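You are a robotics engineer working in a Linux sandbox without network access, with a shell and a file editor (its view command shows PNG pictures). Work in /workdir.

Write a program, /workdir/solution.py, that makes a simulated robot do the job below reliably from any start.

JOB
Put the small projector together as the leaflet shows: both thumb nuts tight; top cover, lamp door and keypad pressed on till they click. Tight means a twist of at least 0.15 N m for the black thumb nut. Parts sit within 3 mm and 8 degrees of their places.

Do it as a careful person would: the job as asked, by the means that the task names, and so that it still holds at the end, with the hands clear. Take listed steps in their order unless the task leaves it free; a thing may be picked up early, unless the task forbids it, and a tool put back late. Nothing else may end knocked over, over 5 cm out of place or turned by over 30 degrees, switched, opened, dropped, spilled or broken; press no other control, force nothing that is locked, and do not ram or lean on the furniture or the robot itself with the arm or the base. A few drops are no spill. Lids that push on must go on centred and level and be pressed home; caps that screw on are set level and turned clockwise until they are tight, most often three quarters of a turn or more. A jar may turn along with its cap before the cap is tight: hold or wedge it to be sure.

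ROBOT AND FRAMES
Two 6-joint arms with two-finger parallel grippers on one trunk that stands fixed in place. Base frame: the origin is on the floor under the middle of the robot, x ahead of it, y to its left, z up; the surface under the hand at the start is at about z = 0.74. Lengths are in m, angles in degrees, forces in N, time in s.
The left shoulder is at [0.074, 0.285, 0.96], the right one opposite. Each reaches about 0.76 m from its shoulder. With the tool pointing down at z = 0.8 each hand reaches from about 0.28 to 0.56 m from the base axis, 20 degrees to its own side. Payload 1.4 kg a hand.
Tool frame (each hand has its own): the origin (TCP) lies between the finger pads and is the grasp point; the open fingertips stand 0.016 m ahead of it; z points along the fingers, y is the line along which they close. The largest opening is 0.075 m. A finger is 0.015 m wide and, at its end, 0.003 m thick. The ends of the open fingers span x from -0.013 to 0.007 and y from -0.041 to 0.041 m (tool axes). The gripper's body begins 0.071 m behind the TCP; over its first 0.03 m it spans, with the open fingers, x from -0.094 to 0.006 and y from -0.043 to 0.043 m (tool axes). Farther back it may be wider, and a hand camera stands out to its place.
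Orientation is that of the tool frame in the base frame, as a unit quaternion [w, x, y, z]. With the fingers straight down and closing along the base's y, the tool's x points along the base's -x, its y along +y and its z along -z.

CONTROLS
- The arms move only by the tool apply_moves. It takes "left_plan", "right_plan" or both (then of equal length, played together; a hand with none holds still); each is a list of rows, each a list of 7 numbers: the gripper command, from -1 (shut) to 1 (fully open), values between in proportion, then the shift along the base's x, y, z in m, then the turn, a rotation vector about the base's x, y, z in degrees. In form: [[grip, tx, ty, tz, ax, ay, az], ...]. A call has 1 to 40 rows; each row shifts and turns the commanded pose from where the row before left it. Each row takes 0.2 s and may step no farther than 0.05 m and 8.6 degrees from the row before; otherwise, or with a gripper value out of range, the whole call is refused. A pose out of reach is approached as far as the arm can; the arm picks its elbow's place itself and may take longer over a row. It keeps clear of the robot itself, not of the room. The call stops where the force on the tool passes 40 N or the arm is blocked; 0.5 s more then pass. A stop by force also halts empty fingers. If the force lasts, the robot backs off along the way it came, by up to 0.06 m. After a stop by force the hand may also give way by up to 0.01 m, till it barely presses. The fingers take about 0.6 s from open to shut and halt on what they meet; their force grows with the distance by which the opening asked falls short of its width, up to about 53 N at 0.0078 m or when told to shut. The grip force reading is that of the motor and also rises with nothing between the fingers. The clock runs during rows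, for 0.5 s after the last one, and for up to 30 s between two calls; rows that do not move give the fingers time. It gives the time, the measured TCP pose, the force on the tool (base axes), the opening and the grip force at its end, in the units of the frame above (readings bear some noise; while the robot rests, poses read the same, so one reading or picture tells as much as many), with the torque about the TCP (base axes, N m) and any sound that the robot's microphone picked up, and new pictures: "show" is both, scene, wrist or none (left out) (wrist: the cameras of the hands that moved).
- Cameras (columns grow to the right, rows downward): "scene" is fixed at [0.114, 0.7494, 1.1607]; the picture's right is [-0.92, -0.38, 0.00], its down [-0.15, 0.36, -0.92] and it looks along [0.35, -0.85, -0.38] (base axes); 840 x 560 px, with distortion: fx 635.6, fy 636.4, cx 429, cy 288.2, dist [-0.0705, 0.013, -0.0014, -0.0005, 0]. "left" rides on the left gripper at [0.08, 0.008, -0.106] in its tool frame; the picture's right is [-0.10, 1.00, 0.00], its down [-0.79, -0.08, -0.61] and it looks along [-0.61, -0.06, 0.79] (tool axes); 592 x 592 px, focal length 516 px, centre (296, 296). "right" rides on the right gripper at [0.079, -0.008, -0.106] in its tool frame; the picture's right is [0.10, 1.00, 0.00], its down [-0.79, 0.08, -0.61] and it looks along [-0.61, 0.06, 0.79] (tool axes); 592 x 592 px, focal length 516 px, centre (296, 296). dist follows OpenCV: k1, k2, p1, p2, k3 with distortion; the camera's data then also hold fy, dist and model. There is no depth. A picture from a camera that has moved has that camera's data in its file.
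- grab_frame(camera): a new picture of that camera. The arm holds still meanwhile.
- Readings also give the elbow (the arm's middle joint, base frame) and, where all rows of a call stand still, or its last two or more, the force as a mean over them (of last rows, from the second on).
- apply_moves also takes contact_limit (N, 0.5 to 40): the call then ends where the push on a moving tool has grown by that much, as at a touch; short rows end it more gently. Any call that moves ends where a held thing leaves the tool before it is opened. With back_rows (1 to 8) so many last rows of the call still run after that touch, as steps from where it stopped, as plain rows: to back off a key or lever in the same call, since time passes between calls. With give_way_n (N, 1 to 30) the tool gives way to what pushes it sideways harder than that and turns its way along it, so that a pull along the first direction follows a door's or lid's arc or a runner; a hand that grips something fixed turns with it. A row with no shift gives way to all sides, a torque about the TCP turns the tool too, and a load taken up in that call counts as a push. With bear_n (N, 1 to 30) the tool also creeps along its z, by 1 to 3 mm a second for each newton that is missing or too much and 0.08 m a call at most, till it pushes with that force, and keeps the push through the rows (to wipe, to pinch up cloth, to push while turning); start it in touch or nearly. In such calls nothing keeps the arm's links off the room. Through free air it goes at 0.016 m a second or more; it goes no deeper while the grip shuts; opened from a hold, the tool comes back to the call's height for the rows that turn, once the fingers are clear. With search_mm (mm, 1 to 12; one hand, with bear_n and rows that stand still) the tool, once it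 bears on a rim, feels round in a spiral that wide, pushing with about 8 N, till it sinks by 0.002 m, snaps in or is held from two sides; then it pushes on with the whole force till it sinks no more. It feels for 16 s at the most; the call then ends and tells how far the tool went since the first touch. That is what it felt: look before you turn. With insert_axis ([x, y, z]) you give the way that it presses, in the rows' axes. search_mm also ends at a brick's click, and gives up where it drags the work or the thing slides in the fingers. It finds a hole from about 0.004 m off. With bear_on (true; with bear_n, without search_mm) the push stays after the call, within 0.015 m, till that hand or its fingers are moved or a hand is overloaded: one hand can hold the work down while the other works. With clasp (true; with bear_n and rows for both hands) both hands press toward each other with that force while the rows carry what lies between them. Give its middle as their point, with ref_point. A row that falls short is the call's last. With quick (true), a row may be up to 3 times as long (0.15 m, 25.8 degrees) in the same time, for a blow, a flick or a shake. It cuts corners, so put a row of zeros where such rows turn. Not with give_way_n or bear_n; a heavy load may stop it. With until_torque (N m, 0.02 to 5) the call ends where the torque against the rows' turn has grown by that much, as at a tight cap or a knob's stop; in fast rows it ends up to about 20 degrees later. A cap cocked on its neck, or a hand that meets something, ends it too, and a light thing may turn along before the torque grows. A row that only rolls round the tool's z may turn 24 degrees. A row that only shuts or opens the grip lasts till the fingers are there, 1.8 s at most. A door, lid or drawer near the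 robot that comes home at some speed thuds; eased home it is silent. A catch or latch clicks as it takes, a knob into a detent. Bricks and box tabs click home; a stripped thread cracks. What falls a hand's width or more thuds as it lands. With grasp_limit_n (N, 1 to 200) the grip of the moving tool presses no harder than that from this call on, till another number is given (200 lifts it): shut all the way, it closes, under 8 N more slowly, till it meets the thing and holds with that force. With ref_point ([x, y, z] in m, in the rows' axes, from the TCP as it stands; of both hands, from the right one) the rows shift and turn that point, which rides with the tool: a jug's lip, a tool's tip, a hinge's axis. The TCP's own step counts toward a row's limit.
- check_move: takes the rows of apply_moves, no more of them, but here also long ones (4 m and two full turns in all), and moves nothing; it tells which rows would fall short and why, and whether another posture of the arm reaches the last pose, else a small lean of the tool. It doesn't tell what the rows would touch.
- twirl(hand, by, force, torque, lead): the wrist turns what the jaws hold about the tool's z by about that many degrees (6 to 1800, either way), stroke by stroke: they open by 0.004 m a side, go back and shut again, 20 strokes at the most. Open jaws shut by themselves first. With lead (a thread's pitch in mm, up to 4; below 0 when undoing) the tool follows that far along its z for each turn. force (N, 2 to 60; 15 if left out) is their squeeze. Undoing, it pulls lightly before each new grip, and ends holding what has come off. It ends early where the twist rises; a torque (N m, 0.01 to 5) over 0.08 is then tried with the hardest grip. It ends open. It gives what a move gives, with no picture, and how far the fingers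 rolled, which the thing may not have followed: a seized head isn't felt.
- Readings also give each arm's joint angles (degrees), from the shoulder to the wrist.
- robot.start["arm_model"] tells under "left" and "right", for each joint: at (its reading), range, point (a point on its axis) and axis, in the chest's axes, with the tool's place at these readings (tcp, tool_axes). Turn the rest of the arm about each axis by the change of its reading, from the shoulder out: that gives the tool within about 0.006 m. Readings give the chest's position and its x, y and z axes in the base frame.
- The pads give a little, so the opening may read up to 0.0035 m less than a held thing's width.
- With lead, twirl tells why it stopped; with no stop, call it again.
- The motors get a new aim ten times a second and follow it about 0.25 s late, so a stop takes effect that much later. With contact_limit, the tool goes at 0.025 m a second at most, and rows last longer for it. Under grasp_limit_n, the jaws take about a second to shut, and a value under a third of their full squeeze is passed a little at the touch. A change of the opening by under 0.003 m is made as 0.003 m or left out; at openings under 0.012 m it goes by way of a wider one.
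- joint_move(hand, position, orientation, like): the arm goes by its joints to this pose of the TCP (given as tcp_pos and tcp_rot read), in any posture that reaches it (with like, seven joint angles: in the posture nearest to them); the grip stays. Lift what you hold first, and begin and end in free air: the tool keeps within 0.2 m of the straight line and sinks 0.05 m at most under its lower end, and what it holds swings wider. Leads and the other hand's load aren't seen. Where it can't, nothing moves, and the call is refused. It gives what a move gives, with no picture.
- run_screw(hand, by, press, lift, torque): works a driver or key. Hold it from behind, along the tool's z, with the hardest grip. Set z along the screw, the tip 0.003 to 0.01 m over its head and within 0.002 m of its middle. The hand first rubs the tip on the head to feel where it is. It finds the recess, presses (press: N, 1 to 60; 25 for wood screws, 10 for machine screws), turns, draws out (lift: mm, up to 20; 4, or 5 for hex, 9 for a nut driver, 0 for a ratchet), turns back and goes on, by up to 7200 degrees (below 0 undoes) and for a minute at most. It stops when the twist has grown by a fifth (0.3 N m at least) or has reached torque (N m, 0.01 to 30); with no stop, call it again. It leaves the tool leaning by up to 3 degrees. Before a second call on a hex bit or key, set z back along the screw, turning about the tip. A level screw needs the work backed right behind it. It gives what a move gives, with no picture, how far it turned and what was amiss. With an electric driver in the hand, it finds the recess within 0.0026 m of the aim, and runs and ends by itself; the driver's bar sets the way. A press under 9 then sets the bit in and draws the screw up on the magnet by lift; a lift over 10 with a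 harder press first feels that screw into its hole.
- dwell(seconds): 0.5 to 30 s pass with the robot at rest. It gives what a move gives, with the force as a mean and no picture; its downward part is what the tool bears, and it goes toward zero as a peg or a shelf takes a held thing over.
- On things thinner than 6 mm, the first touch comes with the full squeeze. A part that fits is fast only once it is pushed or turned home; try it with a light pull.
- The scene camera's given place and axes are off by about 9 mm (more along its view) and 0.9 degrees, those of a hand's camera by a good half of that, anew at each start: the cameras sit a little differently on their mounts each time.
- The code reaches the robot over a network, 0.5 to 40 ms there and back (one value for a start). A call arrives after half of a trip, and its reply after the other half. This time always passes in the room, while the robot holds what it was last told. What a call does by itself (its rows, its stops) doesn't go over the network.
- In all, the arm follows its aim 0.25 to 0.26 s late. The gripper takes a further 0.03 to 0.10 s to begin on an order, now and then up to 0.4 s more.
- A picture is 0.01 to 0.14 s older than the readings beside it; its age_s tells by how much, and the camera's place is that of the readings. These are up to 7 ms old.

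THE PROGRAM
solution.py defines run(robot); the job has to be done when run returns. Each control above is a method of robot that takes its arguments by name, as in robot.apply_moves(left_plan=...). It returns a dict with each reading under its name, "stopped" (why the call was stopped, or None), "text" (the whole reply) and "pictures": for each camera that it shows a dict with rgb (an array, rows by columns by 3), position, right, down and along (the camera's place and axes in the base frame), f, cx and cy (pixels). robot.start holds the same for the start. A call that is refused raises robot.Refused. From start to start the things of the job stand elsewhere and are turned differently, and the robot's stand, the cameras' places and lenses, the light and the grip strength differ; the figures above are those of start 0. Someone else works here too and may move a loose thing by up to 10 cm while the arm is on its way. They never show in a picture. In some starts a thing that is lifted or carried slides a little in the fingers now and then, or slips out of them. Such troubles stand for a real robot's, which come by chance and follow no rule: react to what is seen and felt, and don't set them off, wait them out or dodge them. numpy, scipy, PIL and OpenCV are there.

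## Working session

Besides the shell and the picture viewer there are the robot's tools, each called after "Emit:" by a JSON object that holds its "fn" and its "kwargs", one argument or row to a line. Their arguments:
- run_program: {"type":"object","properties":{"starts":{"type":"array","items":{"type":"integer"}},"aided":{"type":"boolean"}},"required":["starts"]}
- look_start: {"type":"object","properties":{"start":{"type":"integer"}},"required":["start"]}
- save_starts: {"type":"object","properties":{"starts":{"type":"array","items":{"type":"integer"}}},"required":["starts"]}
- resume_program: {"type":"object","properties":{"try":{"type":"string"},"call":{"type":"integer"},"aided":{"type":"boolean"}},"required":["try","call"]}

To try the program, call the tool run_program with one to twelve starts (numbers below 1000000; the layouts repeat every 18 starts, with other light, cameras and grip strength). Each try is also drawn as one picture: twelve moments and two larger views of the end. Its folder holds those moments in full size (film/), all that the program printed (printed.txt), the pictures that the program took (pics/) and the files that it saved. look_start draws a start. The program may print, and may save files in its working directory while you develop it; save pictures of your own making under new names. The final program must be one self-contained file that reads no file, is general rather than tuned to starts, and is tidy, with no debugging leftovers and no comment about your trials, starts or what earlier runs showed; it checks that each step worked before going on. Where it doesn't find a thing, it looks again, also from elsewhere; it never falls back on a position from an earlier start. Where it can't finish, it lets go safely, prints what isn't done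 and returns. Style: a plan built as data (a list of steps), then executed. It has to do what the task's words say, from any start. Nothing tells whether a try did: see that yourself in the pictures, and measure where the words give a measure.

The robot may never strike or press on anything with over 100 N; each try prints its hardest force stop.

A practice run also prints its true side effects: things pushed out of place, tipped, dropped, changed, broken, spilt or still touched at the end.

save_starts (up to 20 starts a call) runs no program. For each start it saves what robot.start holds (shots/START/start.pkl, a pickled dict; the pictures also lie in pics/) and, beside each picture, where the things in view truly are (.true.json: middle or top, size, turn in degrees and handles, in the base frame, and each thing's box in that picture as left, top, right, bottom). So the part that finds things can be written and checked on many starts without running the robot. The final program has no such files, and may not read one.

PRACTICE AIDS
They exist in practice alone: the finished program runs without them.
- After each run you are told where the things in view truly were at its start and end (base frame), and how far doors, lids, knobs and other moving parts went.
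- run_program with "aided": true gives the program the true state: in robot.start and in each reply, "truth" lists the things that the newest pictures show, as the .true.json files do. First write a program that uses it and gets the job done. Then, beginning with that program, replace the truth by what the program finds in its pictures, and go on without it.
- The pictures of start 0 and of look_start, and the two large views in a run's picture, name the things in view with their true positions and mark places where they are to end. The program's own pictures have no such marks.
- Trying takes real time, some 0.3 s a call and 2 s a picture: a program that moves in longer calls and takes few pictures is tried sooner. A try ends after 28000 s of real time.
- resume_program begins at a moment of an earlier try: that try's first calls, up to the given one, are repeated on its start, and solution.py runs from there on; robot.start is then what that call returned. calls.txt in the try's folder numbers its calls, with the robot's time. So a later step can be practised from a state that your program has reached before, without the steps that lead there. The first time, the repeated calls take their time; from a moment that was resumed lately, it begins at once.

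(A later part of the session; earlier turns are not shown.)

```bash
cd /workdir; cat src/d_fit.py src/e_find.py
```

```text
# ------------------------------------------------- fitting models to pictures

BENCH = 0.74
TABLE_COLOUR = np.array([92.0, 125.0, 166.0])
SIDE_LIGHT = np.array([0.58, 0.6, 0.64])
TO_OPPONENT = np.array([[1 / 3, 1 / 3, 1 / 3], [1.0, -1.0, 0.0], [0.0, -1.0, 1.0]]).T


def disc(radius):
    return cv2.getStructuringElement(cv2.MORPH_ELLIPSE, (2 * radius + 1, 2 * radius + 1))


def lit(colours, up):
    """Colours of faces whose normals point upward by so much."""
    return colours * (SIDE_LIGHT + (1 - SIDE_LIGHT) * np.clip(up, -0.5, 1)[:, None])


class View:
    """A hand camera's picture, with the camera's pose and the fingers that hide part of it."""

    def __init__(self, picture, camera, fingers=(), gain=None):
        self.f, self.centre = picture["f"], np.array([picture["cx"], picture["cy"]]) - 0.5
        self.camera, self.fingers = camera, list(fingers)
        self.raw = cv2.GaussianBlur(np.asarray(picture["rgb"], np.float32), (0, 0), 0.7)
        self.size = self.raw.shape[1::-1]
        self.gain = self.balance(np.ones(3) if gain is None else gain)
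        self.rgb = (self.raw * self.gain).astype(np.float32)
        self.opponent = (self.rgb @ TO_OPPONENT).astype(np.float32)

    def balance(self, otherwise):
        """Gains that give the bench its usual colour."""
        pixels = self.raw[::4, ::4].reshape(-1, 3) + 1
        r, g, b = pixels.T
        bench = (g > 45) & (r < 0.87 * g) & (r > 0.45 * g) & (b > 1.1 * g) & (b < 1.6 * g)
        if bench.sum() < 400:
            return otherwise
        shades = pixels[bench]
        brighter = shades[:, 1] >= np.percentile(shades[:, 1], 25)
        return TABLE_COLOUR / np.median(shades[brighter], 0)

    def pixels(self, points):
        """Pixels of points given in the camera's frame."""
        return points[:, :2] / np.maximum(points[:, 2:], 1e-3) * self.f + self.centre

    def project(self, points):
        return self.pixels(carry(inv(self.camera), np.atleast_2d(points)))

    def on_level(self, pixels, z):
        ways = np.c_[(np.atleast_2d(pixels) - self.centre) / self.f, np.ones(len(np.atleast_2d(pixels)))]
        ways = ways @ self.camera[:3, :3].T
        reach = (z - self.camera[2, 3]) / np.minimum(ways[:, 2], -0.05)
        return self.camera[:3, 3] + ways * reach[:, None]

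    def inside(self, pixels, margin=0.0):
        return np.all((pixels >= margin) & (pixels <= np.array(self.size) - 1 - margin), 1)

    def sample(self, image, pixels):
        grid = pixels.astype(np.float32)
        return cv2.remap(image, grid[..., 0], grid[..., 1], cv2.INTER_LINEAR, borderMode=cv2.BORDER_REPLICATE)

    def cover(self, scene, margin=0):
        """A mask of the pixels that a scene covers."""
        mask = np.zeros(self.size[::-1], np.uint8)
        for shape, T in scene:
            spots = np.clip(self.project(carry(T, shape.corners)), -4000, 4000).astype(np.int32)
            for corners in np.split(spots, shape.starts[1:]):
                cv2.fillConvexPoly(mask, cv2.convexHull(corners), 1)
        return cv2.dilate(mask, disc(margin)) > 0

    def hidden(self):
        """The pixels that the hand takes up."""
        mask = self.cover(self.fingers, 6)
        mask[int(0.8 * len(mask)):] = True
        return mask

    def bare(self):
        """For each pixel, how much it looks like the bench, in the light or in a shadow."""
        r, g, b = np.log(cv2.GaussianBlur(self.rgb, (0, 0), 1.2) / TABLE_COLOUR + 0.01).transpose(2, 0, 1)
        off = ((r - g) / 0.15) ** 2 + ((b - g) / 0.11) ** 2 + ((g + 0.2) / 0.6) ** 4
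        return (1 / (1 + off ** 3)).astype(np.float32)

    def without_colours(self):
        lean = copy.copy(self)
        lean.raw = lean.rgb = lean.opponent = None
        return lean

    def draw(self, pixels, scene):
        """Depth, scene index, face and colour that the scene shows at these pixels."""
        rays = (pixels - self.centre) / self.f
        depth, thing, face = np.full(len(rays), 9.0), np.full(len(rays), -1), np.full(len(rays), -1)
        colour = np.tile(TABLE_COLOUR * 0.88, (len(rays), 1))
        back = inv(self.camera)
        for index, (shape, T) in enumerate(scene):
            faces = shape.cast(back @ T, rays, depth)
            hit = faces >= 0
            thing[hit], face[hit] = index, faces[hit]
            colour[hit] = lit(shape.colours[faces[hit]], shape.normals[faces[hit]] @ T[2, :3])
        return depth, thing, face, colour


class Outline:
    """The points on a thing's edges that a view should show, and what the picture has near them."""

    def __init__(self, view, shape, T, others=(), most=900):
        self.view = view
        local = inv(view.camera) @ T
        e = shape.edge_points
        sight = e[:, :3] - inv(local)[:3, 3]
        front1, front2 = np.sum(sight * e[:, 6:9], 1) < 0, np.sum(sight * e[:, 9:12], 1) < 0
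        rim = front1 != front2
        seen = carry(local, e[:, :3])
        keep = (rim | (front1 & front2 & (e[:, 12] == 0))) & (seen[:, 2] > 0.03) & view.inside(view.pixels(seen), 4)
        keep = np.flatnonzero(keep)
        if len(keep) > 3 * most:
            keep = keep[np.linspace(0, len(keep) - 1, 3 * most).astype(int)]
        e, sight, rim, seen = e[keep], sight[keep], rim[keep], seen[keep]
        across = np.cross(sight, e[:, 3:6])
        across /= np.linalg.norm(across, axis=1)[:, None] + 1e-12
        n1, n2, bevel = e[:, 6:9], e[:, 9:12], e[:, 13:14] * (1 - e[:, 12:13])
        across *= np.where(np.sum(across * (n1 + n2), 1) < 0, -1, 1)[:, None]
        normal = (across @ local[:3, :3].T)[:, :2]
        normal /= np.linalg.norm(normal, axis=1)[:, None] + 1e-12
        spots = view.pixels(seen)
        n = len(spots)
        scene = [(shape, T), *others, *view.fingers]
        probes = np.vstack([spots + normal * step for step in (-0.6, 0.6, -2.0, 2.0)])
        depth, thing, face, colour = (a.reshape(4, n, *a.shape[1:]) for a in view.draw(probes, scene))
        own = (thing == 0) & (shape.owner[face * (thing == 0)] == e[:, 15])
        good = (own[0] | own[1]) & (depth[:2].min(0) > seen[:, 2] - 0.002)
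        good &= ~((thing[2:] > 0) & (depth[2:] < seen[:, 2])).any(0)
        self.inner, self.outer = colour[2] @ TO_OPPONENT, colour[3] @ TO_OPPONENT
        contrast = np.linalg.norm(self.outer - self.inner, axis=1)
        good &= (contrast > 14) & (np.abs(colour[0] - colour[2]).max(1) + np.abs(colour[1] - colour[3]).max(1) < 25)
        nearer = np.where((np.sum(across * n1, 1) < np.sum(across * n2, 1))[:, None], n1, n2)
        points = e[:, :3] - bevel * np.where(rim[:, None], nearer, (n1 + n2) / 2)
        good = np.flatnonzero(good)
        if len(good) > most:
            good = good[np.linspace(0, len(good) - 1, most).astype(int)]
        self.points, self.normal, self.solid = points[good], normal[good], e[good, 15].astype(int)
        self.inner, self.outer = self.inner[good], self.outer[good]
        self.trust = e[good, 14] * np.clip(contrast[good] / 50, 0.3, 1) * np.where(rim[good] | (bevel[good, 0] == 0), 1, 0.4)
        self.spots = view.pixels(carry(local, self.points))

    def __len__(self):
        return len(self.points)

    def search(self, reach):
        """Rates each place within reach pixels across each edge, and keeps the best few."""
        steps = np.arange(-reach - 3, reach + 3.01, 0.5)
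        along = self.normal[:, ::-1] * (-1, 1)
        line = self.spots[:, None] + self.normal[:, None] * steps[:, None]
        shades = sum(self.view.sample(self.view.opponent, line + along[:, None] * k) for k in (-1.2, 0, 1.2)) / 3
        wanted = self.outer - self.inner
        contrast = np.linalg.norm(wanted, axis=1)[:, None]
        level = np.einsum("nsc,nc->ns", shades, wanted / contrast)
        slope = level[:, 4:] - level[:, :-4]
        before, after = shades[:, 1:-11], shades[:, 11:-1]
        step = after - before
        rise = level[:, 11:-1] - level[:, 1:-11]
        likeness = np.clip(rise / (np.linalg.norm(step, axis=2) + 2), 0, 1) ** 2
        weights = np.array([0.5, 1.0, 1.0])
        off = sum(np.sum(((found - due[:, None]) * weights) ** 2, 2) for found, due in ((before, self.inner), (after, self.outer)))
        middle = slope[:, 4:-4]
        quality = np.clip(middle / (0.3 * contrast + 3), 0, 1) * likeness / (1 + off / 60 ** 2)
        left, right = slope[:, 3:-5], slope[:, 5:-3]
        quality *= (middle >= left) & (middle > right)
        best = np.argsort(-quality, 1)[:, :4]
        pick = lambda a: np.take_along_axis(a, best, 1)
        bend = np.minimum(pick(left + right - 2 * middle), -1e-6)
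        self.found = steps[6:-6][best] + np.clip(0.25 * pick(left - right) / bend, -0.25, 0.25)
        self.quality = pick(quality)

    def misses(self, local, spread):
        """For a pose in the camera: pixels to the matching edges, their weights, the points, the slopes."""
        seen = carry(local, self.points)
        moved = np.sum((self.view.pixels(seen) - self.spots) * self.normal, 1)
        miss = self.found - moved[:, None]
        weight = self.quality / (1 + (miss / spread) ** 2) ** 2
        best = weight.argmax(1)
        rows = np.arange(len(best))
        slopes = np.c_[self.normal, -np.sum(self.normal * seen[:, :2], 1) / seen[:, 2]] * (self.view.f / seen[:, 2:])
        return miss[rows, best], weight[rows, best] * self.trust, seen, slopes

    def best_shift(self, reach):
        """The shift in the picture that puts the most points on edges."""
        grid = np.mgrid[-reach:reach + 1, -reach:reach + 1].reshape(2, -1).T
        grid = grid[np.hypot(*grid.T) <= reach]
        steps = np.arange(-reach, reach + 1)
        table = (self.quality[:, :, None] / (1 + ((self.found[:, :, None] - steps) / 2.0) ** 2)).max(1)
        index = np.rint(self.normal @ grid.T).astype(int) + reach
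        votes = self.trust @ np.take_along_axis(table, index, 1)
        return grid[np.argmax(votes * (1 - 0.1 * np.sum(grid ** 2, 1) / reach ** 2))]


class Fit:
    """A fitted pose, with the share of edge points that matched and the information of the picture."""

    def __init__(self, T, share=0.0, count=0, information=None):
        self.T, self.share, self.count = T, share, count
        self.information = np.zeros((6, 6)) if information is None else information


def twist(T, reference):
    """Shift (mm) and turn (degrees) that take the reference pose to T."""
    return np.r_[(T[:3, 3] - reference[:3, 3]) * 1000, turn_of(T[:3, :3] @ reference[:3, :3].T)]


def twisted(T, by):
    return pose(T[:3, 3] + by[:3] / 1000, turn(by[3:]) @ T[:3, :3])


def belief(shift, turning, axes=np.eye(3)):
    """Information matrix of spreads in mm and degrees along and about the given axes."""
    spreads = np.r_[np.ones(3) * shift, np.ones(3) * turning]
    frame = np.kron(np.eye(2), axes)
    return frame @ np.diag(spreads ** -2.0) @ frame.T


def fit_pose(view, shape, T, prior, others=(), reach=14, expected=None):
    """Moves a thing's model from pose T onto its edges in the picture."""
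    expected = T if expected is None else expected
    back, R = inv(view.camera), view.camera[:3, :3]
    result = Fit(T)
    for span, spreads in ((reach, (5, 4, 3, 3, 2)), (7, (3, 2, 2, 1.5)), (4, (1.5, 1, 1, 1))):
        if span > reach:
            continue
        outline = Outline(view, shape, T, others)
        if len(outline) < 12:
            return Fit(T)
        outline.search(span)
        if span > 7:
            shift = outline.best_shift(span)
            depth = carry(back @ T, outline.points)[:, 2].mean()
            T = shifted(T, R @ np.r_[shift * depth / view.f, 0])
        noise = 0.5 * np.sqrt(max(1.0, outline.trust.sum() / 25))
        for spread in spreads:
            miss, weight, seen, slopes = outline.misses(back @ T, spread)
            slopes = slopes @ R.T
            arms = carry(view.camera, seen) - T[:3, 3]
            J = np.c_[slopes / 1000, np.radians(np.cross(arms, slopes))]
            information = (J.T * weight) @ J / noise ** 2
            pull = (J.T * weight) @ miss / noise ** 2 - prior @ twist(T, expected)
            T = twisted(T, np.linalg.solve(information + prior, pull))
        miss, weight = outline.misses(back @ T, 2.5)[:2]
        matched = np.clip(weight / outline.trust / 0.35, 0, 1) * (np.abs(miss) < 1.8)
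        result = Fit(T, float(matched @ outline.trust / outline.trust.sum()), len(outline), information)
    return result



# ---------------------------------------------------- finding things by their looks

LYING = {"fan": (90, -90), "wheel": (90,), "filter": (90,), "speaker": (90,), "ballast": (90,), "spacer": (90,)}
INNER, RING = 96, 48


@functools.cache
def stances(kind):
    """The poses in which a thing may rest with its middle over the origin, upright first."""
    poses = []
    for angle in (0, *LYING.get(kind, ())):
        corners = KINDS[kind].shape.corners @ rx(angle).T
        middle = (corners.min(0) + corners.max(0)) / 2
        poses.append(pose((-middle[0], -middle[1], -corners[:, 2].min() * bool(angle)), rx(angle)))
    return poses


def at_rest(kind, T):
    """The pose near T in which a thing rests flat on the bench."""
    rest = max(stances(kind), key=lambda rest: rest[2, :3] @ T[2, :3])
    moved = T @ inv(rest)
    return flat(*moved[:2, 3], BENCH, yaw_of(moved)) @ rest


def shades(rgb):
    """Colours as a brightness, two tints, and the leeway of the tints."""
    r, g, b = np.moveaxis(rgb, -1, 0)
    light = (r + g + b) / 3
    red, blue = (r - g) / (light + 40), (b - g) / (light + 40)
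    return np.array([np.log(light + 25), red, blue, 0.085 + 0.35 * np.maximum(np.abs(red), np.abs(blue))])


def alike(found, due):
    """How well shades agree with those that are due."""
    off = ((found[0] - due[0]) / 0.33) ** 2 + ((found[1] - due[1]) ** 2 + (found[2] - due[2]) ** 2) / due[3] ** 2
    return 1 / (1 + off / 2) ** 2


def evenly(items, count):
    return items[np.linspace(0, len(items) - 1, count).astype(int)]


@functools.cache
def sketches(kind, stance, elevation):
    """A thing as seen from -x at each of some yaws: the yaws, points on it and round it, and its shades."""
    shape, rest = KINDS[kind].shape, stances(kind)[stance]
    period = 180 if stance else 360 // KINDS[kind].symmetry
    yaws = np.arange(0, period, 10 if length(KINDS[kind].size) > 0.1 else 15)
    R = ry(elevation) @ np.array([[0, 0, 1], [-1, 0, 0], [0, -1, 0]])
    camera = pose(carry(rest, KINDS[kind].middle) - R[:, 2] * (0.35 + length(KINDS[kind].size)), R)
    points, colours = [], []
    for yaw in yaws:
        T = flat(0, 0, 0, yaw) @ rest
        seen = carry(inv(camera) @ T, shape.corners)
        spots = seen[:, :2] / seen[:, 2:]
        step = np.sqrt(np.ptp(spots, axis=0).prod() / 500)
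        grid = np.stack(np.meshgrid(*(np.arange(a - 4 * step, b + 4 * step, step) for a, b in zip(spots.min(0), spots.max(0)))), -1)
        rays, depth = grid.reshape(-1, 2), np.full(grid[..., 0].size, 9.0)
        faces = shape.cast(inv(camera) @ T, rays, depth)
        away = cv2.distanceTransform((faces < 0).reshape(grid.shape[:2]).astype(np.uint8), cv2.DIST_L2, 3).ravel()
        inner, ring = evenly(np.flatnonzero(away == 0), INNER), evenly(np.flatnonzero((away > 1.5) & (away < 3.5)), RING)
        nearest = np.r_[inner, inner[np.linalg.norm(rays[ring, None] - rays[inner], axis=2).argmin(1)]]
        points.append(carry(camera, np.c_[rays[np.r_[inner, ring]], np.ones(len(nearest))] * depth[nearest, None]))
        colours.append(lit(shape.colours[faces[nearest]], shape.normals[faces[nearest]] @ T[2, :3]))
    return yaws, np.moveaxis(points, -1, 0).astype(np.float32), shades(np.array(colours)).astype(np.float32)


class Finder:
    """Rates poses of things by the colours that a view has on them and round them."""

    def __init__(self, view, hidden, where):
        self.view = view
        shown = ~hidden
        shown[[0, -1]], shown[:, [0, -1]] = False, False
        self.layers = np.array([*shades(cv2.GaussianBlur(view.rgb, (0, 0), 1.3))[:3], view.bare, shown], np.float32).reshape(5, -1)
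        self.seeds = (cv2.blur(view.bare, (5, 5)) < 0.6) & shown & where

    def rate(self, places, headings, points, colours):
        """Scores of sketches, given by their points and shades, at places and turned by headings."""
        c, s = (f(np.radians(headings)).astype(np.float32)[..., None] for f in (np.cos, np.sin))
        x, y, z = points
        px, py, pz = np.moveaxis((places - self.view.camera[:3, 3]).astype(np.float32)[..., None, :], -1, 0)
        x, y, z = px + c * x - s * y, py + s * x + c * y, pz + z
        u, v, w = (a * x + b * y + d * z for a, b, d in self.view.camera[:3, :3].T.astype(np.float32))
        scale = np.float32(self.view.f) / np.maximum(w, np.float32(0.01))
        column, row = (np.clip(a * scale + np.float32(middle + 0.5), 0, size - 1).astype(np.int32)
                       for a, middle, size in zip((u, v), self.view.centre, self.view.size))
        *found, bare, shown = self.layers.take(row * self.view.size[0] + column, 1)
        agreed, n = alike(found, colours), round(x.shape[-1] * INNER / (INNER + RING))
        inner = ((0.7 * agreed + 0.3 * (1 - bare)) * shown)[..., :n].sum(-1) / (shown[..., :n].sum(-1) + 1e-3)
        ring = (np.maximum(bare, 0.7 * (1 - agreed)) * shown)[..., n:].sum(-1) / (shown[..., n:].sum(-1) + 1e-3)
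        share = shown.mean(-1)
        return inner * (0.3 + 0.7 * ring) * np.clip(0.55 + 0.6 * share, 0, 1) * (share > 0.35)

    def sightings(self, kind, stance, least=0.42):
        """The likeliest poses of a thing in this stance, with their scores."""
        view, rest, size = self.view, stances(kind)[stance], KINDS[kind].size
        spacing = np.clip(size[:2].min() / 7, 0.003, 0.03)
        every = max(2, int(spacing * view.f / 1.3 / (view.camera[2, 3] - BENCH)))
        pixels = np.argwhere(self.seeds[::every, ::every])[:, ::-1] * every
        places = view.on_level(pixels, BENCH + carry(rest, KINDS[kind].middle)[2])
        sight = places - view.camera[:3, 3]
        headings = np.degrees(np.arctan2(sight[:, 1], sight[:, 0]))
        elevations = np.rint(np.degrees(np.arctan2(-sight[:, 2], np.hypot(sight[:, 0], sight[:, 1]))) / 12).astype(int) * 12
        places[:, 2], rated = BENCH, []
        for elevation in np.unique(elevations[elevations > 0]).tolist():
            k = np.flatnonzero(elevations == elevation)
            yaws, points, colours = sketches(kind, stance, elevation)
            rough = self.rate(places[k, None], headings[k, None], points[..., 4::8], colours[..., 4::8])
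            i, j = np.unravel_index(np.argsort(-rough, axis=None)[:400], rough.shape)
            scores = self.rate(places[k[i]], headings[k[i]], points[:, j], colours[:, j])
            rated += [(score, a, yaws[b], points[:, b], colours[:, b]) for score, a, b in zip(scores, k[i], j) if score > 0.8 * least]
        rated.sort(key=lambda item: -item[0])
        found = []
        while rated and len(found) < (10 if size.max() > 0.1 else 4):
            _, k, yaw, points, colours = rated[0]
            place, heading = places[k], headings[k]
            rated = [item for item in rated if length(places[item[1]] - place) > 0.4 * size[:2].max()
                     or abs(wrap(item[2] - yaw, 360 / KINDS[kind].symmetry)) > 40]
            for step in (1, 1, 0.5, 0.5, 0.25):
                moves = (np.indices((3, 3, 3)).reshape(3, -1).T - 1) * step
                tried = place + moves * (spacing, spacing, 0), heading + moves[:, 2] * 4
                scores = self.rate(*tried, points, colours)
                place, heading = (values[scores.argmax()] for values in tried)
            found.append((float(scores.max()), flat(*place, heading + yaw) @ rest))
        return [item for item in found if item[0] > least]


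def pixels_over(view, shape, T):
    """A grid of pixels over a thing, also beyond the picture, and which of them the hand leaves free."""
    spots = view.project(carry(T, shape.corners))
    step = max(1.0, np.sqrt(np.ptp(spots, axis=0).prod() / 2500))
    pixels = np.stack(np.meshgrid(*(np.arange(a, b, step) for a, b in zip(spots.min(0), spots.max(0)))), -1).reshape(-1, 2)
    column, row = np.clip(np.rint(pixels), 0, np.array(view.size) - 1).astype(int).T
    return pixels, view.inside(pixels) & ~view.hidden[row, column], shades(view.rgb[row, column]), step


def resemblance(view, shape, T, others):
    """How well the picture has a thing's colours where it would show at T, and how much of it would show."""
    pixels, free, found, _ = pixels_over(view, shape, T)
    _, thing, _, colour = view.draw(pixels, [(shape, T), *others])
    agreed = alike(found, shades(colour))[free & (thing == 0)]
    return agreed.sum() / max(1, len(agreed)), len(agreed) / max(1, np.sum(view.draw(pixels, [(shape, T)])[1] == 0))


def stands_free(view, shape, T, others):
    """What share of a thing's surroundings in the picture is bench or holder."""
    taken = view.hidden | view.cover([(shape, T), *others], 3)
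    ring = view.cover([(shape, T)], 12) & ~taken
    found = shades(view.rgb[ring])
    ground = np.maximum(view.bare[ring], alike(found, shades(np.array(HOLDER_GREY, float))))
    return (np.sum(ground > 0.4) + 1) / (len(ground) + 1)


def preference(view, shape, A, B, others):
    """How clearly the picture favours a thing's pose A over B, judged where the two would look different."""
    pixels, free, found, step = pixels_over(view, shape, A)
    (_, one, _, first), (_, other, _, second) = (view.draw(pixels, [(shape, T), *others]) for T in (A, B))
    telling = free & (one <= 0) & (other <= 0) & (np.abs(first - second).max(1) > 45)
    return np.sum((alike(found, shades(first)) - alike(found, shades(second)))[telling]) / (telling.sum() + 120 / step ** 2)
```

```bash
cd /workdir; cat src/e_map.py src/f_room.py
```

```text
# ------------------------------- where things are, and how the arms are misread

TWO_FACED = ("fan", "cover", "case")
LARGE = ("case", "cover", "holder")
HALF_TURN = flat(0, 0, 0, 180)


def lever(T, point):
    """Turns a twist about a pose's origin into the same twist about another point."""
    x, y, z = np.radians(point - T[:3, 3]) * 1000
    M = np.eye(6)
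    M[:3, 3:] = [[0, z, -y], [-z, 0, x], [y, -x, 0]]
    return M


def axes_of(T):
    return np.kron(np.eye(2), T[:3, :3])


class Thing:
    """One thing of the job. It stands on the bench, or rides with a hand or another thing."""

    def __init__(self, name, kind, slot):
        self.name, self.kind, self.slot, self.shape = name, KINDS[kind], slot, KINDS[kind].shape
        self.sort, self.parent, self.local, self.last, self.fitted = kind, None, None, None, False
        self.merit, self.facing, self.grounded, self.fast = 0.0, 0.0, True, False

    @property
    def T(self):
        return self.local if self.parent is None else self.parent.T @ self.local

    @property
    def known(self):
        return self.local is not None and (not isinstance(self.parent, Thing) or self.parent.known)

    @property
    def certain(self):
        """Whether it is known, and also which way round it stands."""
        return self.known and (self.sort not in TWO_FACED or self.facing > 0.25)

    @property
    def middle(self):
        return carry(self.T, self.kind.middle)

    def forget(self):
        self.last = self.middle if self.known else self.last
        self.parent, self.local, self.fitted, self.merit, self.facing = None, None, False, 0.0, 0.0

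    def rides_with(self, other):
        return self.parent is other or isinstance(self.parent, Thing) and self.parent.rides_with(other)

    def slopes(self, size):
        """How the pose follows the map's numbers."""
        H = np.zeros((6, size))
        if self.parent is not None:
            H = lever(self.parent.T, self.T[:3, 3]) @ self.parent.slopes(size)
        H[:, self.slot] = np.eye(6) if self.parent is None else axes_of(self.parent.T)
        return H

    def correct(self, by):
        self.local = twisted(self.local, by)


class Calibration:
    """Takes an arm's readings to the true poses of its camera and its fingers.

    The numbers are: six joint offsets, the wrist's sag, the shoulder's shift and tilt, the twist of
    the camera's mount, and a further twist that holds only near the present pose."""

    SPREADS = np.r_[2, 2, 2, 3.5, 2, 2, 1.0, 6, 6, 6, 0.4, 0.4, 5, 5, 5, 0.4, 0.4, 0.4, 0.9, 0.9, 0.9, 0.15, 0.15, 0.15]

    def __init__(self, side, mount, slot):
        self.side, self.mount, self.slot = side, mount, slot
        self.numbers = np.zeros(len(self.SPREADS))
        self.fingers = inv(mount)
        self.read = self.viewed = self.cached = None

    def camera(self, read, numbers=None):
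        x = self.numbers if numbers is None else numbers
        q = joints_of(self.side, read)
        true = q + x[:6]
        true[3] += x[6] * np.hypot(read[0, 2], read[1, 2])
        root = pose(shoulder(self.side))
        base = twisted(root, np.r_[x[7:12], 0]) @ inv(root)
        mount = self.mount @ twisted(np.eye(4), x[12:18] + x[18:])
        return base @ tool_of(self.side, true) @ inv(tool_of(self.side, q)) @ read @ mount

    def reading_for(self, T):
        """The pose that the arm reads when its fingers truly are at T."""
        read = T
        for _ in range(3):
            read = read @ inv(self.camera(read) @ self.fingers) @ T
            read = pose(read[:3, 3], turn(turn_of(read)))
        return read

    def set_reading(self, read):
        self.read, self.cached = read, None
        self.T = self.camera(read) @ self.fingers

    def slopes(self, size):
        if self.cached is None:
            steps = np.eye(len(self.numbers)) * 0.01
            moved = [self.camera(self.read, self.numbers + step) @ self.fingers for step in steps]
            self.cached = np.array([twist(T, self.T) for T in moved]).T / 0.01
        H = np.zeros((6, size))
        H[:, self.slot] = self.cached
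        return H

    def correct(self, by):
        self.numbers = self.numbers + by
        self.T = self.camera(self.read) @ self.fingers


class Map:
    """A Kalman filter over the poses of all things and the calibrations of both arms."""

    def __init__(self, mounts):
        count = len(Calibration.SPREADS)
        self.eyes = {hand: Calibration(SIDES[hand], mount, slice(k * count, (k + 1) * count))
                     for k, (hand, mount) in enumerate(mounts.items())}
        names = [(name, name) for name in KINDS if name not in ("spacer", "nut")]
        names += [(f"{kind} {k}", kind) for kind in ("spacer", "nut") for k in (1, 2)]
        self.things = {name: Thing(name, kind, slice(2 * count + 6 * k, 2 * count + 6 * k + 6))
                       for k, (name, kind) in enumerate(names)}
        self.P = np.diag(np.r_[Calibration.SPREADS, Calibration.SPREADS, np.ones(6 * len(names) + 6)] ** 2)

    def __getitem__(self, name):
        return self.things[name]

    def known(self, *without):
        return [t for t in self.things.values() if t.known and t not in without]

    def put(self, thing, T, spreads, parent=None):
        """Sets a thing's pose anew, with spreads along and about its parent's axes."""
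        thing.parent, thing.local = parent, T if parent is None else inv(parent.T) @ T
        self.P[thing.slot], self.P[:, thing.slot] = 0, 0
        self.loosen(thing, np.maximum(spreads, 0.1))

    def trial(self, kind, T, spreads):
        """A thing that is only supposed, to be tried against a picture."""
        thing = Thing(kind, kind, slice(len(self.P) - 6, len(self.P)))
        self.put(thing, T, spreads)
        return thing

    def put_turned(self, thing, T):
        """Gives a thing another of the poses in which it looks the same."""
        thing.local = thing.local @ inv(thing.T) @ T

    def loosen(self, thing, spreads):
        self.P[thing.slot, thing.slot] += np.diag(np.asarray(spreads, float) ** 2)

    def attend(self, view):
        """Makes a view the present one of its camera; what held only near the last one fades."""
        eye = view.eye
        eye.set_reading(view.read)
        if eye.viewed is not None:
            distance, angle = gap_between(eye.viewed, view.read)
            kept = 0.9 * np.exp(-distance / 0.1 - angle / 40)
            part = np.arange(eye.slot.stop - 6, eye.slot.stop)
            self.P[part] *= kept
            self.P[:, part] *= kept
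            self.P[part, part] += (1 - kept ** 2) * Calibration.SPREADS[-6:] ** 2
            eye.correct(np.r_[np.zeros(len(eye.numbers) - 6), (kept - 1) * eye.numbers[-6:]])
        eye.viewed = view.read
        self.aim(view)

    def aim(self, view):
        view.camera = view.eye.T @ inv(view.eye.fingers)
        view.fingers = [(view.mask, view.eye.T)]

    def in_sight(self, view):
        """The things that may show in a view."""
        shown = []
        for thing in self.known():
            x, y, z = carry(inv(view.camera), thing.middle)
            if max(abs(x), abs(y)) < 0.6 * z + 0.6 * length(thing.kind.size):
                shown.append(thing)
        return shown

    def others(self, view, thing):
        return [(other.shape, other.T) for other in self.in_sight(view) if other is not thing and other.sort != "leaflet"]

    def doubt(self, view, thing):
        """Slopes and covariance of a thing's pose as the view's camera would see it."""
        size = len(self.P)
        H = thing.slopes(size) - lever(view.eye.T, thing.T[:3, 3]) @ view.eye.slopes(size)
        return H, H @ self.P @ H.T + np.eye(6) * 0.03 ** 2

    def reach(self, view, thing, S):
        """How many pixels from where it is expected a thing with this covariance may show."""
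        distance = max(0.1, length(thing.middle - view.camera[:3, 3]))
        spread = np.sqrt(np.diag(S)[:3].max()) / 1000 + np.radians(np.sqrt(np.diag(S)[3:].max())) * length(thing.kind.size) / 3
        return int(np.clip(3 * spread / distance * view.f, 7, 70))

    def match(self, view, thing, start=None, slack=None, others=None):
        """Fits a thing to the picture, as far from where it is expected as the doubt allows."""
        H, S = self.doubt(view, thing)
        if slack is not None:
            S = S + (H[:, thing.slot] * np.square(slack)) @ H[:, thing.slot].T
        reach = self.reach(view, thing, S) if start is None else 14
        others = self.others(view, thing) if others is None else others
        fit = fit_pose(view, thing.shape, thing.T if start is None else start, np.linalg.inv(S), others, reach, thing.T)
        if reach > 20:
            fit = fit_pose(view, thing.shape, fit.T, np.linalg.inv(S), others, 10, thing.T)
        change = twist(fit.T, thing.T)
        fit.surprise, fit.doubt = float(change @ np.linalg.solve(S, change)), S
        return fit

    def learn(self, view, thing, fit):
        """Takes a fit into the map."""
        H, S = self.doubt(view, thing)
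        pull = (fit.information + np.linalg.inv(fit.doubt)) @ twist(fit.T, thing.T)
        gain = self.P @ H.T @ np.linalg.inv(np.eye(6) + fit.information @ S)
        change = gain @ pull
        self.P -= gain @ fit.information @ H @ self.P
        self.P = (self.P + self.P.T) / 2
        self.correct(change)
        self.aim(view)
        if thing.sort in TWO_FACED and thing.parent is None and thing.facing < 1.5:
            thing.facing += preference(view, thing.shape, thing.T, thing.T @ HALF_TURN, self.others(view, thing))
            if thing.facing < 0:
                self.put_turned(thing, thing.T @ HALF_TURN)
                thing.facing *= -1

    def measure(self, H, off, noise):
        """Learns that what the slopes H tell of, and what now is off by so much, is zero but for some noise."""
        gain = self.P @ H.T @ np.linalg.inv(H @ self.P @ H.T + np.diag(np.square(noise)))
        self.P -= gain @ H @ self.P
        self.correct(-gain @ off)

    def resting(self, kind, T):
        """The pose near T in which a thing rests flat on the bench, or on the holder."""
        rest, holder = at_rest(kind, T), self["holder"]
        on_holder = holder.known and np.all(np.abs(carry(inv(holder.T), rest[:3, 3]))[:2] < holder.shape.high[:2])
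        return raised(rest, FLOOR / 1000 * (on_holder and kind not in LARGE))

    def ground(self, thing):
        """Learns that a thing rests flat on the bench or on the holder, unless it stands across the holder's edge."""
        holder, corners, level = self["holder"], carry(thing.T, thing.shape.corners), BENCH
        if thing is not holder:
            feet = carry(inv(holder.T), corners[corners[:, 2] < corners[:, 2].min() + 0.0085])
            beyond = (np.abs(feet[:, :2]) - holder.shape.high[:2]).max(1)
            if beyond.min() < 0.002 and beyond.max() > -0.002:
                return
            level += FLOOR / 1000 * (beyond.max() < 0)
        axis = max([*thing.T[:3, :3].T, *-thing.T[:3, :3].T], key=lambda axis: axis[2])
        lean = np.degrees(np.cross((0, 0, 1), axis))
        foot = thing.T[2, 3] + ((corners - thing.T[:3, 3]) @ axis).min() * (lean_of(thing.T) > 45)
        self.measure(thing.slopes(len(self.P))[2:5], np.r_[(foot - level) * 1000, lean[:2]], (0.25, 0.2, 0.2))

    def correct(self, change):
        for item in [*self.eyes.values(), *self.known()]:
            item.correct(change[item.slot])

    def relation(self, thing, host, S):
        """How far (mm) a thing is from the pose S on its host, with the slopes and the covariance of that."""
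        size = len(self.P)
        H = (thing.slopes(size) - lever(host.T, thing.T[:3, 3]) @ host.slopes(size))[:3]
        return twist(thing.T, host.T @ S)[:3], H, H @ self.P @ H.T

    def could_be_at(self, thing, host, S):
        off, _, spread = self.relation(thing, host, S)
        return off @ np.linalg.solve(spread + np.eye(3) * 0.45 ** 2, off) < 9

    def touches(self, thing, host, S):
        """Learns that a thing is as high as the pose S on its host."""
        off, H, _ = self.relation(thing, host, S)
        self.measure(H[2:], off[2:], [0.3])

    def flex(self, eye):
        """Allows for the give of an arm that bears on something."""
        part = np.arange(eye.slot.stop - 6, eye.slot.stop - 3)
        self.P[part, part] += 1.5 ** 2

    def observe(self, view, thing, slack=None):
        """Looks for a thing where it should be, or within some slack of that, and learns from it if it is there."""
        fit = self.match(view, thing, slack=slack)
        fit.good = fit.count >= 25 and fit.surprise < 35 and fit.share >= (0.5 if slack is None else 0.6) - 0.08 * (thing.parent is not None)
        if fit.good:
            if slack is not None:
                self.loosen(thing, slack)
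            self.learn(view, thing, fit)
        return fit


# ------------------------------------------------------------ room for the hand

FULL_OPENING = 0.075
MARGINS = (1, 2, 3, 4, 6, 9)
SQUEEZE_COST = {0: np.inf, 1: 7.0, 2: 2.2, 3: 0.9, 4: 0.4, 6: 0.15, 9: 0.0}
CAMERA_SPOT = np.array([0.082, 0.0, -0.109])


def hand_points():
    """Points on the fingers (y as of a shut hand) and on the rail and the camera, with room to spare."""
    sections = np.array(FINGER_SECTIONS)[::-1]
    finger = []
    for z in [*np.arange(16, -30, -3.0), *np.arange(-32, -65, -6.0)]:
        x0, x1, y0, y1 = (np.interp(z, sections[:, 0], column) for column in sections[:, 1:].T)
        step = 3.0 if z > -30 else 6.0
        finger += [(x, y1, z) for x in np.linspace(x0, x1, int((x1 - x0) / step) + 2)]
        finger += [(x, y, z) for x in (x0, x1) for y in np.linspace(y0, y1, int((y1 - y0) / step) + 2)[:-1]]
    rail = [(x, y, z) for x in range(-102, 23, 8) for y in range(-72, 73, 8) for z in (-56, -90) if z == -56 or x > 10]
    ball = np.mgrid[-3:4, -3:4, -3:4].reshape(3, -1).T
    ball = ball[np.abs(ball).max(1) == 3]
    camera = ball / np.linalg.norm(ball, axis=1)[:, None] * 21 + CAMERA_SPOT * 1000
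    return np.array(finger) / 1000, np.vstack([rail, camera]) / 1000


FINGER_POINTS, BODY_POINTS = hand_points()


def gripper_points(opening):
    finger = FINGER_POINTS + (0, opening / 2, 0)
    return np.vstack([finger, finger * (1, -1, 1), BODY_POINTS])


def box_points(shape, step=0.02):
    """Points throughout the box round a shape."""
    lines = [np.linspace(a, b, int((b - a) / step) + 2) for a, b in zip(shape.low, shape.high)]
    return np.stack(np.meshgrid(*lines), -1).reshape(-1, 3)


class Relief:
    """The heights of a scene in cells of 1 mm, widened by each of the margins and, for travel, by more."""

    def __init__(self, scene, ground=BENCH):
        tops = []
        for shape, T in scene:
            tops += np.split(carry(T, shape.corners), shape.starts[1:])
        everything = np.vstack(tops + [[(0.4, 0, 0)]] * (not tops))[:, :2]
        self.corner = everything.min(0) - 0.03
        self.size = np.ceil((everything.max(0) + 0.03 - self.corner) * 1000).astype(int)
        heights = np.full(self.size[::-1], ground, np.float32)
        for top in sorted(tops, key=lambda top: top[:, 2].max()):
            outline = cv2.convexHull(np.rint((top[:, :2] - self.corner) * 16000).astype(np.int32))
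            cv2.fillConvexPoly(heights, outline, float(top[:, 2].max()), shift=4)
        self.layers = []
        for margin in range(1, MARGINS[-1] + 1):
            if margin in MARGINS:
                self.layers.append(heights)
            heights = cv2.dilate(heights, cv2.getStructuringElement(cv2.MORPH_CROSS if margin % 2 else cv2.MORPH_RECT, (3, 3)))
        self.wide, self.top = cv2.dilate(heights, np.ones((25, 25), np.uint8)), float(heights.max())

    def cells(self, points):
        x, y = np.clip(np.rint((points[:, :2] - self.corner) * 1000).astype(int), 0, self.size - 1).T
        return y, x

    def clearance(self, points):
        """About how many mm the points keep from the scene, also while they rise straight up."""
        points = points[points[:, 2] < self.top + 0.003]
        cells, passed = self.cells(points), 0
        for margin, layer in zip(MARGINS, self.layers):
            if np.any(points[:, 2] < layer[cells] + min(margin, 6) * 0.00025):
                break
            passed = margin
        return passed

    def rise(self, points):
        """How far the points must rise to be above all that is near them."""
        return float(np.max(self.wide[self.cells(points)] - points[:, 2]))


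def scene_view(picture):
    K = np.array([[picture["f"], 0, picture["cx"]], [0, picture.get("fy", picture["f"]), picture["cy"]], [0, 0, 1]])
    plain = K.copy()
    plain[1, 1] = picture["f"]
    rgb = cv2.undistort(np.asarray(picture["rgb"]), K, np.asarray(picture.get("dist", np.zeros(5)), float), None, plain)
    return View({**picture, "rgb": rgb}, camera_pose(picture))


class Bench:
    """A grid that tells where the bench may be, where things may stand on it, and where it is bare."""

    CELL, CORNER, SIZE = 0.004, np.array([0.16, -0.72]), (200, 360)
    COARSE = np.s_[3:180:6, 15:-15:6]

    def __init__(self, overview):
        self.points = self.CORNER + np.moveaxis(np.indices(self.SIZE), 0, -1) * self.CELL
        self.ground = np.dstack([self.points, np.full(self.SIZE, BENCH)]).reshape(-1, 3)
        self.places = self.ground.reshape(*self.SIZE, 3)[self.COARSE].reshape(-1, 3) + (0, 0, 0.01)
        self.votes = np.zeros((2, *self.SIZE))
        shown, bare = self.as_shown(overview, np.zeros(overview.size[::-1], bool))
        _, parts, stats, _ = cv2.connectedComponentsWithStats(cv2.morphologyEx(bare, cv2.MORPH_OPEN, disc(2)))
        top = cv2.findNonZero((parts == 1 + stats[1:, 4].argmax()).astype(np.uint8))
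        self.top = cv2.fillConvexPoly(np.zeros(self.SIZE, np.uint8), cv2.boxPoints(cv2.minAreaRect(top)).astype(np.int32), 1)
        taken = cv2.morphologyEx(cv2.erode(self.top, disc(3)) & shown & (1 - bare), cv2.MORPH_OPEN, disc(1))
        first_row = top[..., 1].min()
        self.top[first_row:] |= 1 - shown[first_row:]
        self.possible = cv2.dilate(self.top, disc(10))
        self.promise = np.maximum(cv2.dilate(taken, disc(6)), 0.2 * cv2.dilate(self.top, disc(4)))

    def as_shown(self, view, hidden):
        """The cells that a view shows, and those that it shows bare."""
        seen = carry(inv(view.camera), self.ground)
        pixels = view.pixels(seen)
        column, row = np.clip(np.rint(pixels), 0, np.array(view.size) - 1).astype(int).T
        shown = view.inside(pixels, 3) & (seen[:, 2] > 0.05) & ~hidden[row, column]
        return np.array([shown, shown & (view.bare[row, column] > 0.5)], np.uint8).reshape(2, *self.SIZE)

    def note(self, view, scene):
        self.votes += self.as_shown(view, view.hidden | view.cover(scene, 8))

    def cells(self, points):
        index = np.clip(np.rint((points[..., :2] - self.CORNER) / self.CELL).astype(int), 0, np.array(self.SIZE) - 1)
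        return index[..., 0], index[..., 1]

    def covered(self, scene):
        grid = np.zeros(self.SIZE, np.uint8)
        for shape, T in scene:
            x, y = self.cells(carry(T, shape.corners))
            cv2.fillConvexPoly(grid, cv2.convexHull(np.c_[y, x].astype(np.int32)), 1)
        return grid

    def leaflet_pose(self, scene):
        """The leaflet's foot is where a wide stretch that is not bare begins behind the things."""
        taken = np.sign(self.votes[0] - 2 * self.votes[1]) * cv2.erode(self.top, disc(8))
        taken = np.where(self.covered(scene), -1, taken).astype(np.float32)
        offsets, best = np.moveaxis(np.mgrid[-35:36, -65:66], 0, -1) * self.CELL, []
        for yaw in range(-15, 16, 3):
            x, y = np.moveaxis(offsets @ rz(yaw)[:2, :2], -1, 0)
            pattern = (np.abs(y) < 0.22) * (x > -0.02) * (x < 0.06) * np.sign(x)
            scores = cv2.filter2D(taken, -1, pattern.astype(np.float32), borderType=cv2.BORDER_CONSTANT)
            scores[self.points[..., 0] < 0.5] = -np.inf
            best.append((scores.max(), flat(*self.points.reshape(-1, 2)[scores.argmax()], BENCH, yaw)))
        return max(best, key=lambda item: item[0])[1]

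    def room(self, scene=()):
        """For each cell, how far it is from the bench's edge and from these things."""
        bare = (self.votes[1] > 0.55 * self.votes[0]).astype(np.uint8)
        bare = np.where(self.votes[0] > 0, cv2.morphologyEx(bare, cv2.MORPH_CLOSE, disc(1)), cv2.morphologyEx(bare, cv2.MORPH_CLOSE, disc(12)))
        return cv2.distanceTransform(np.pad(bare & (1 - self.covered(scene)), 1), cv2.DIST_L2, 5)[1:-1, 1:-1] * self.CELL
```

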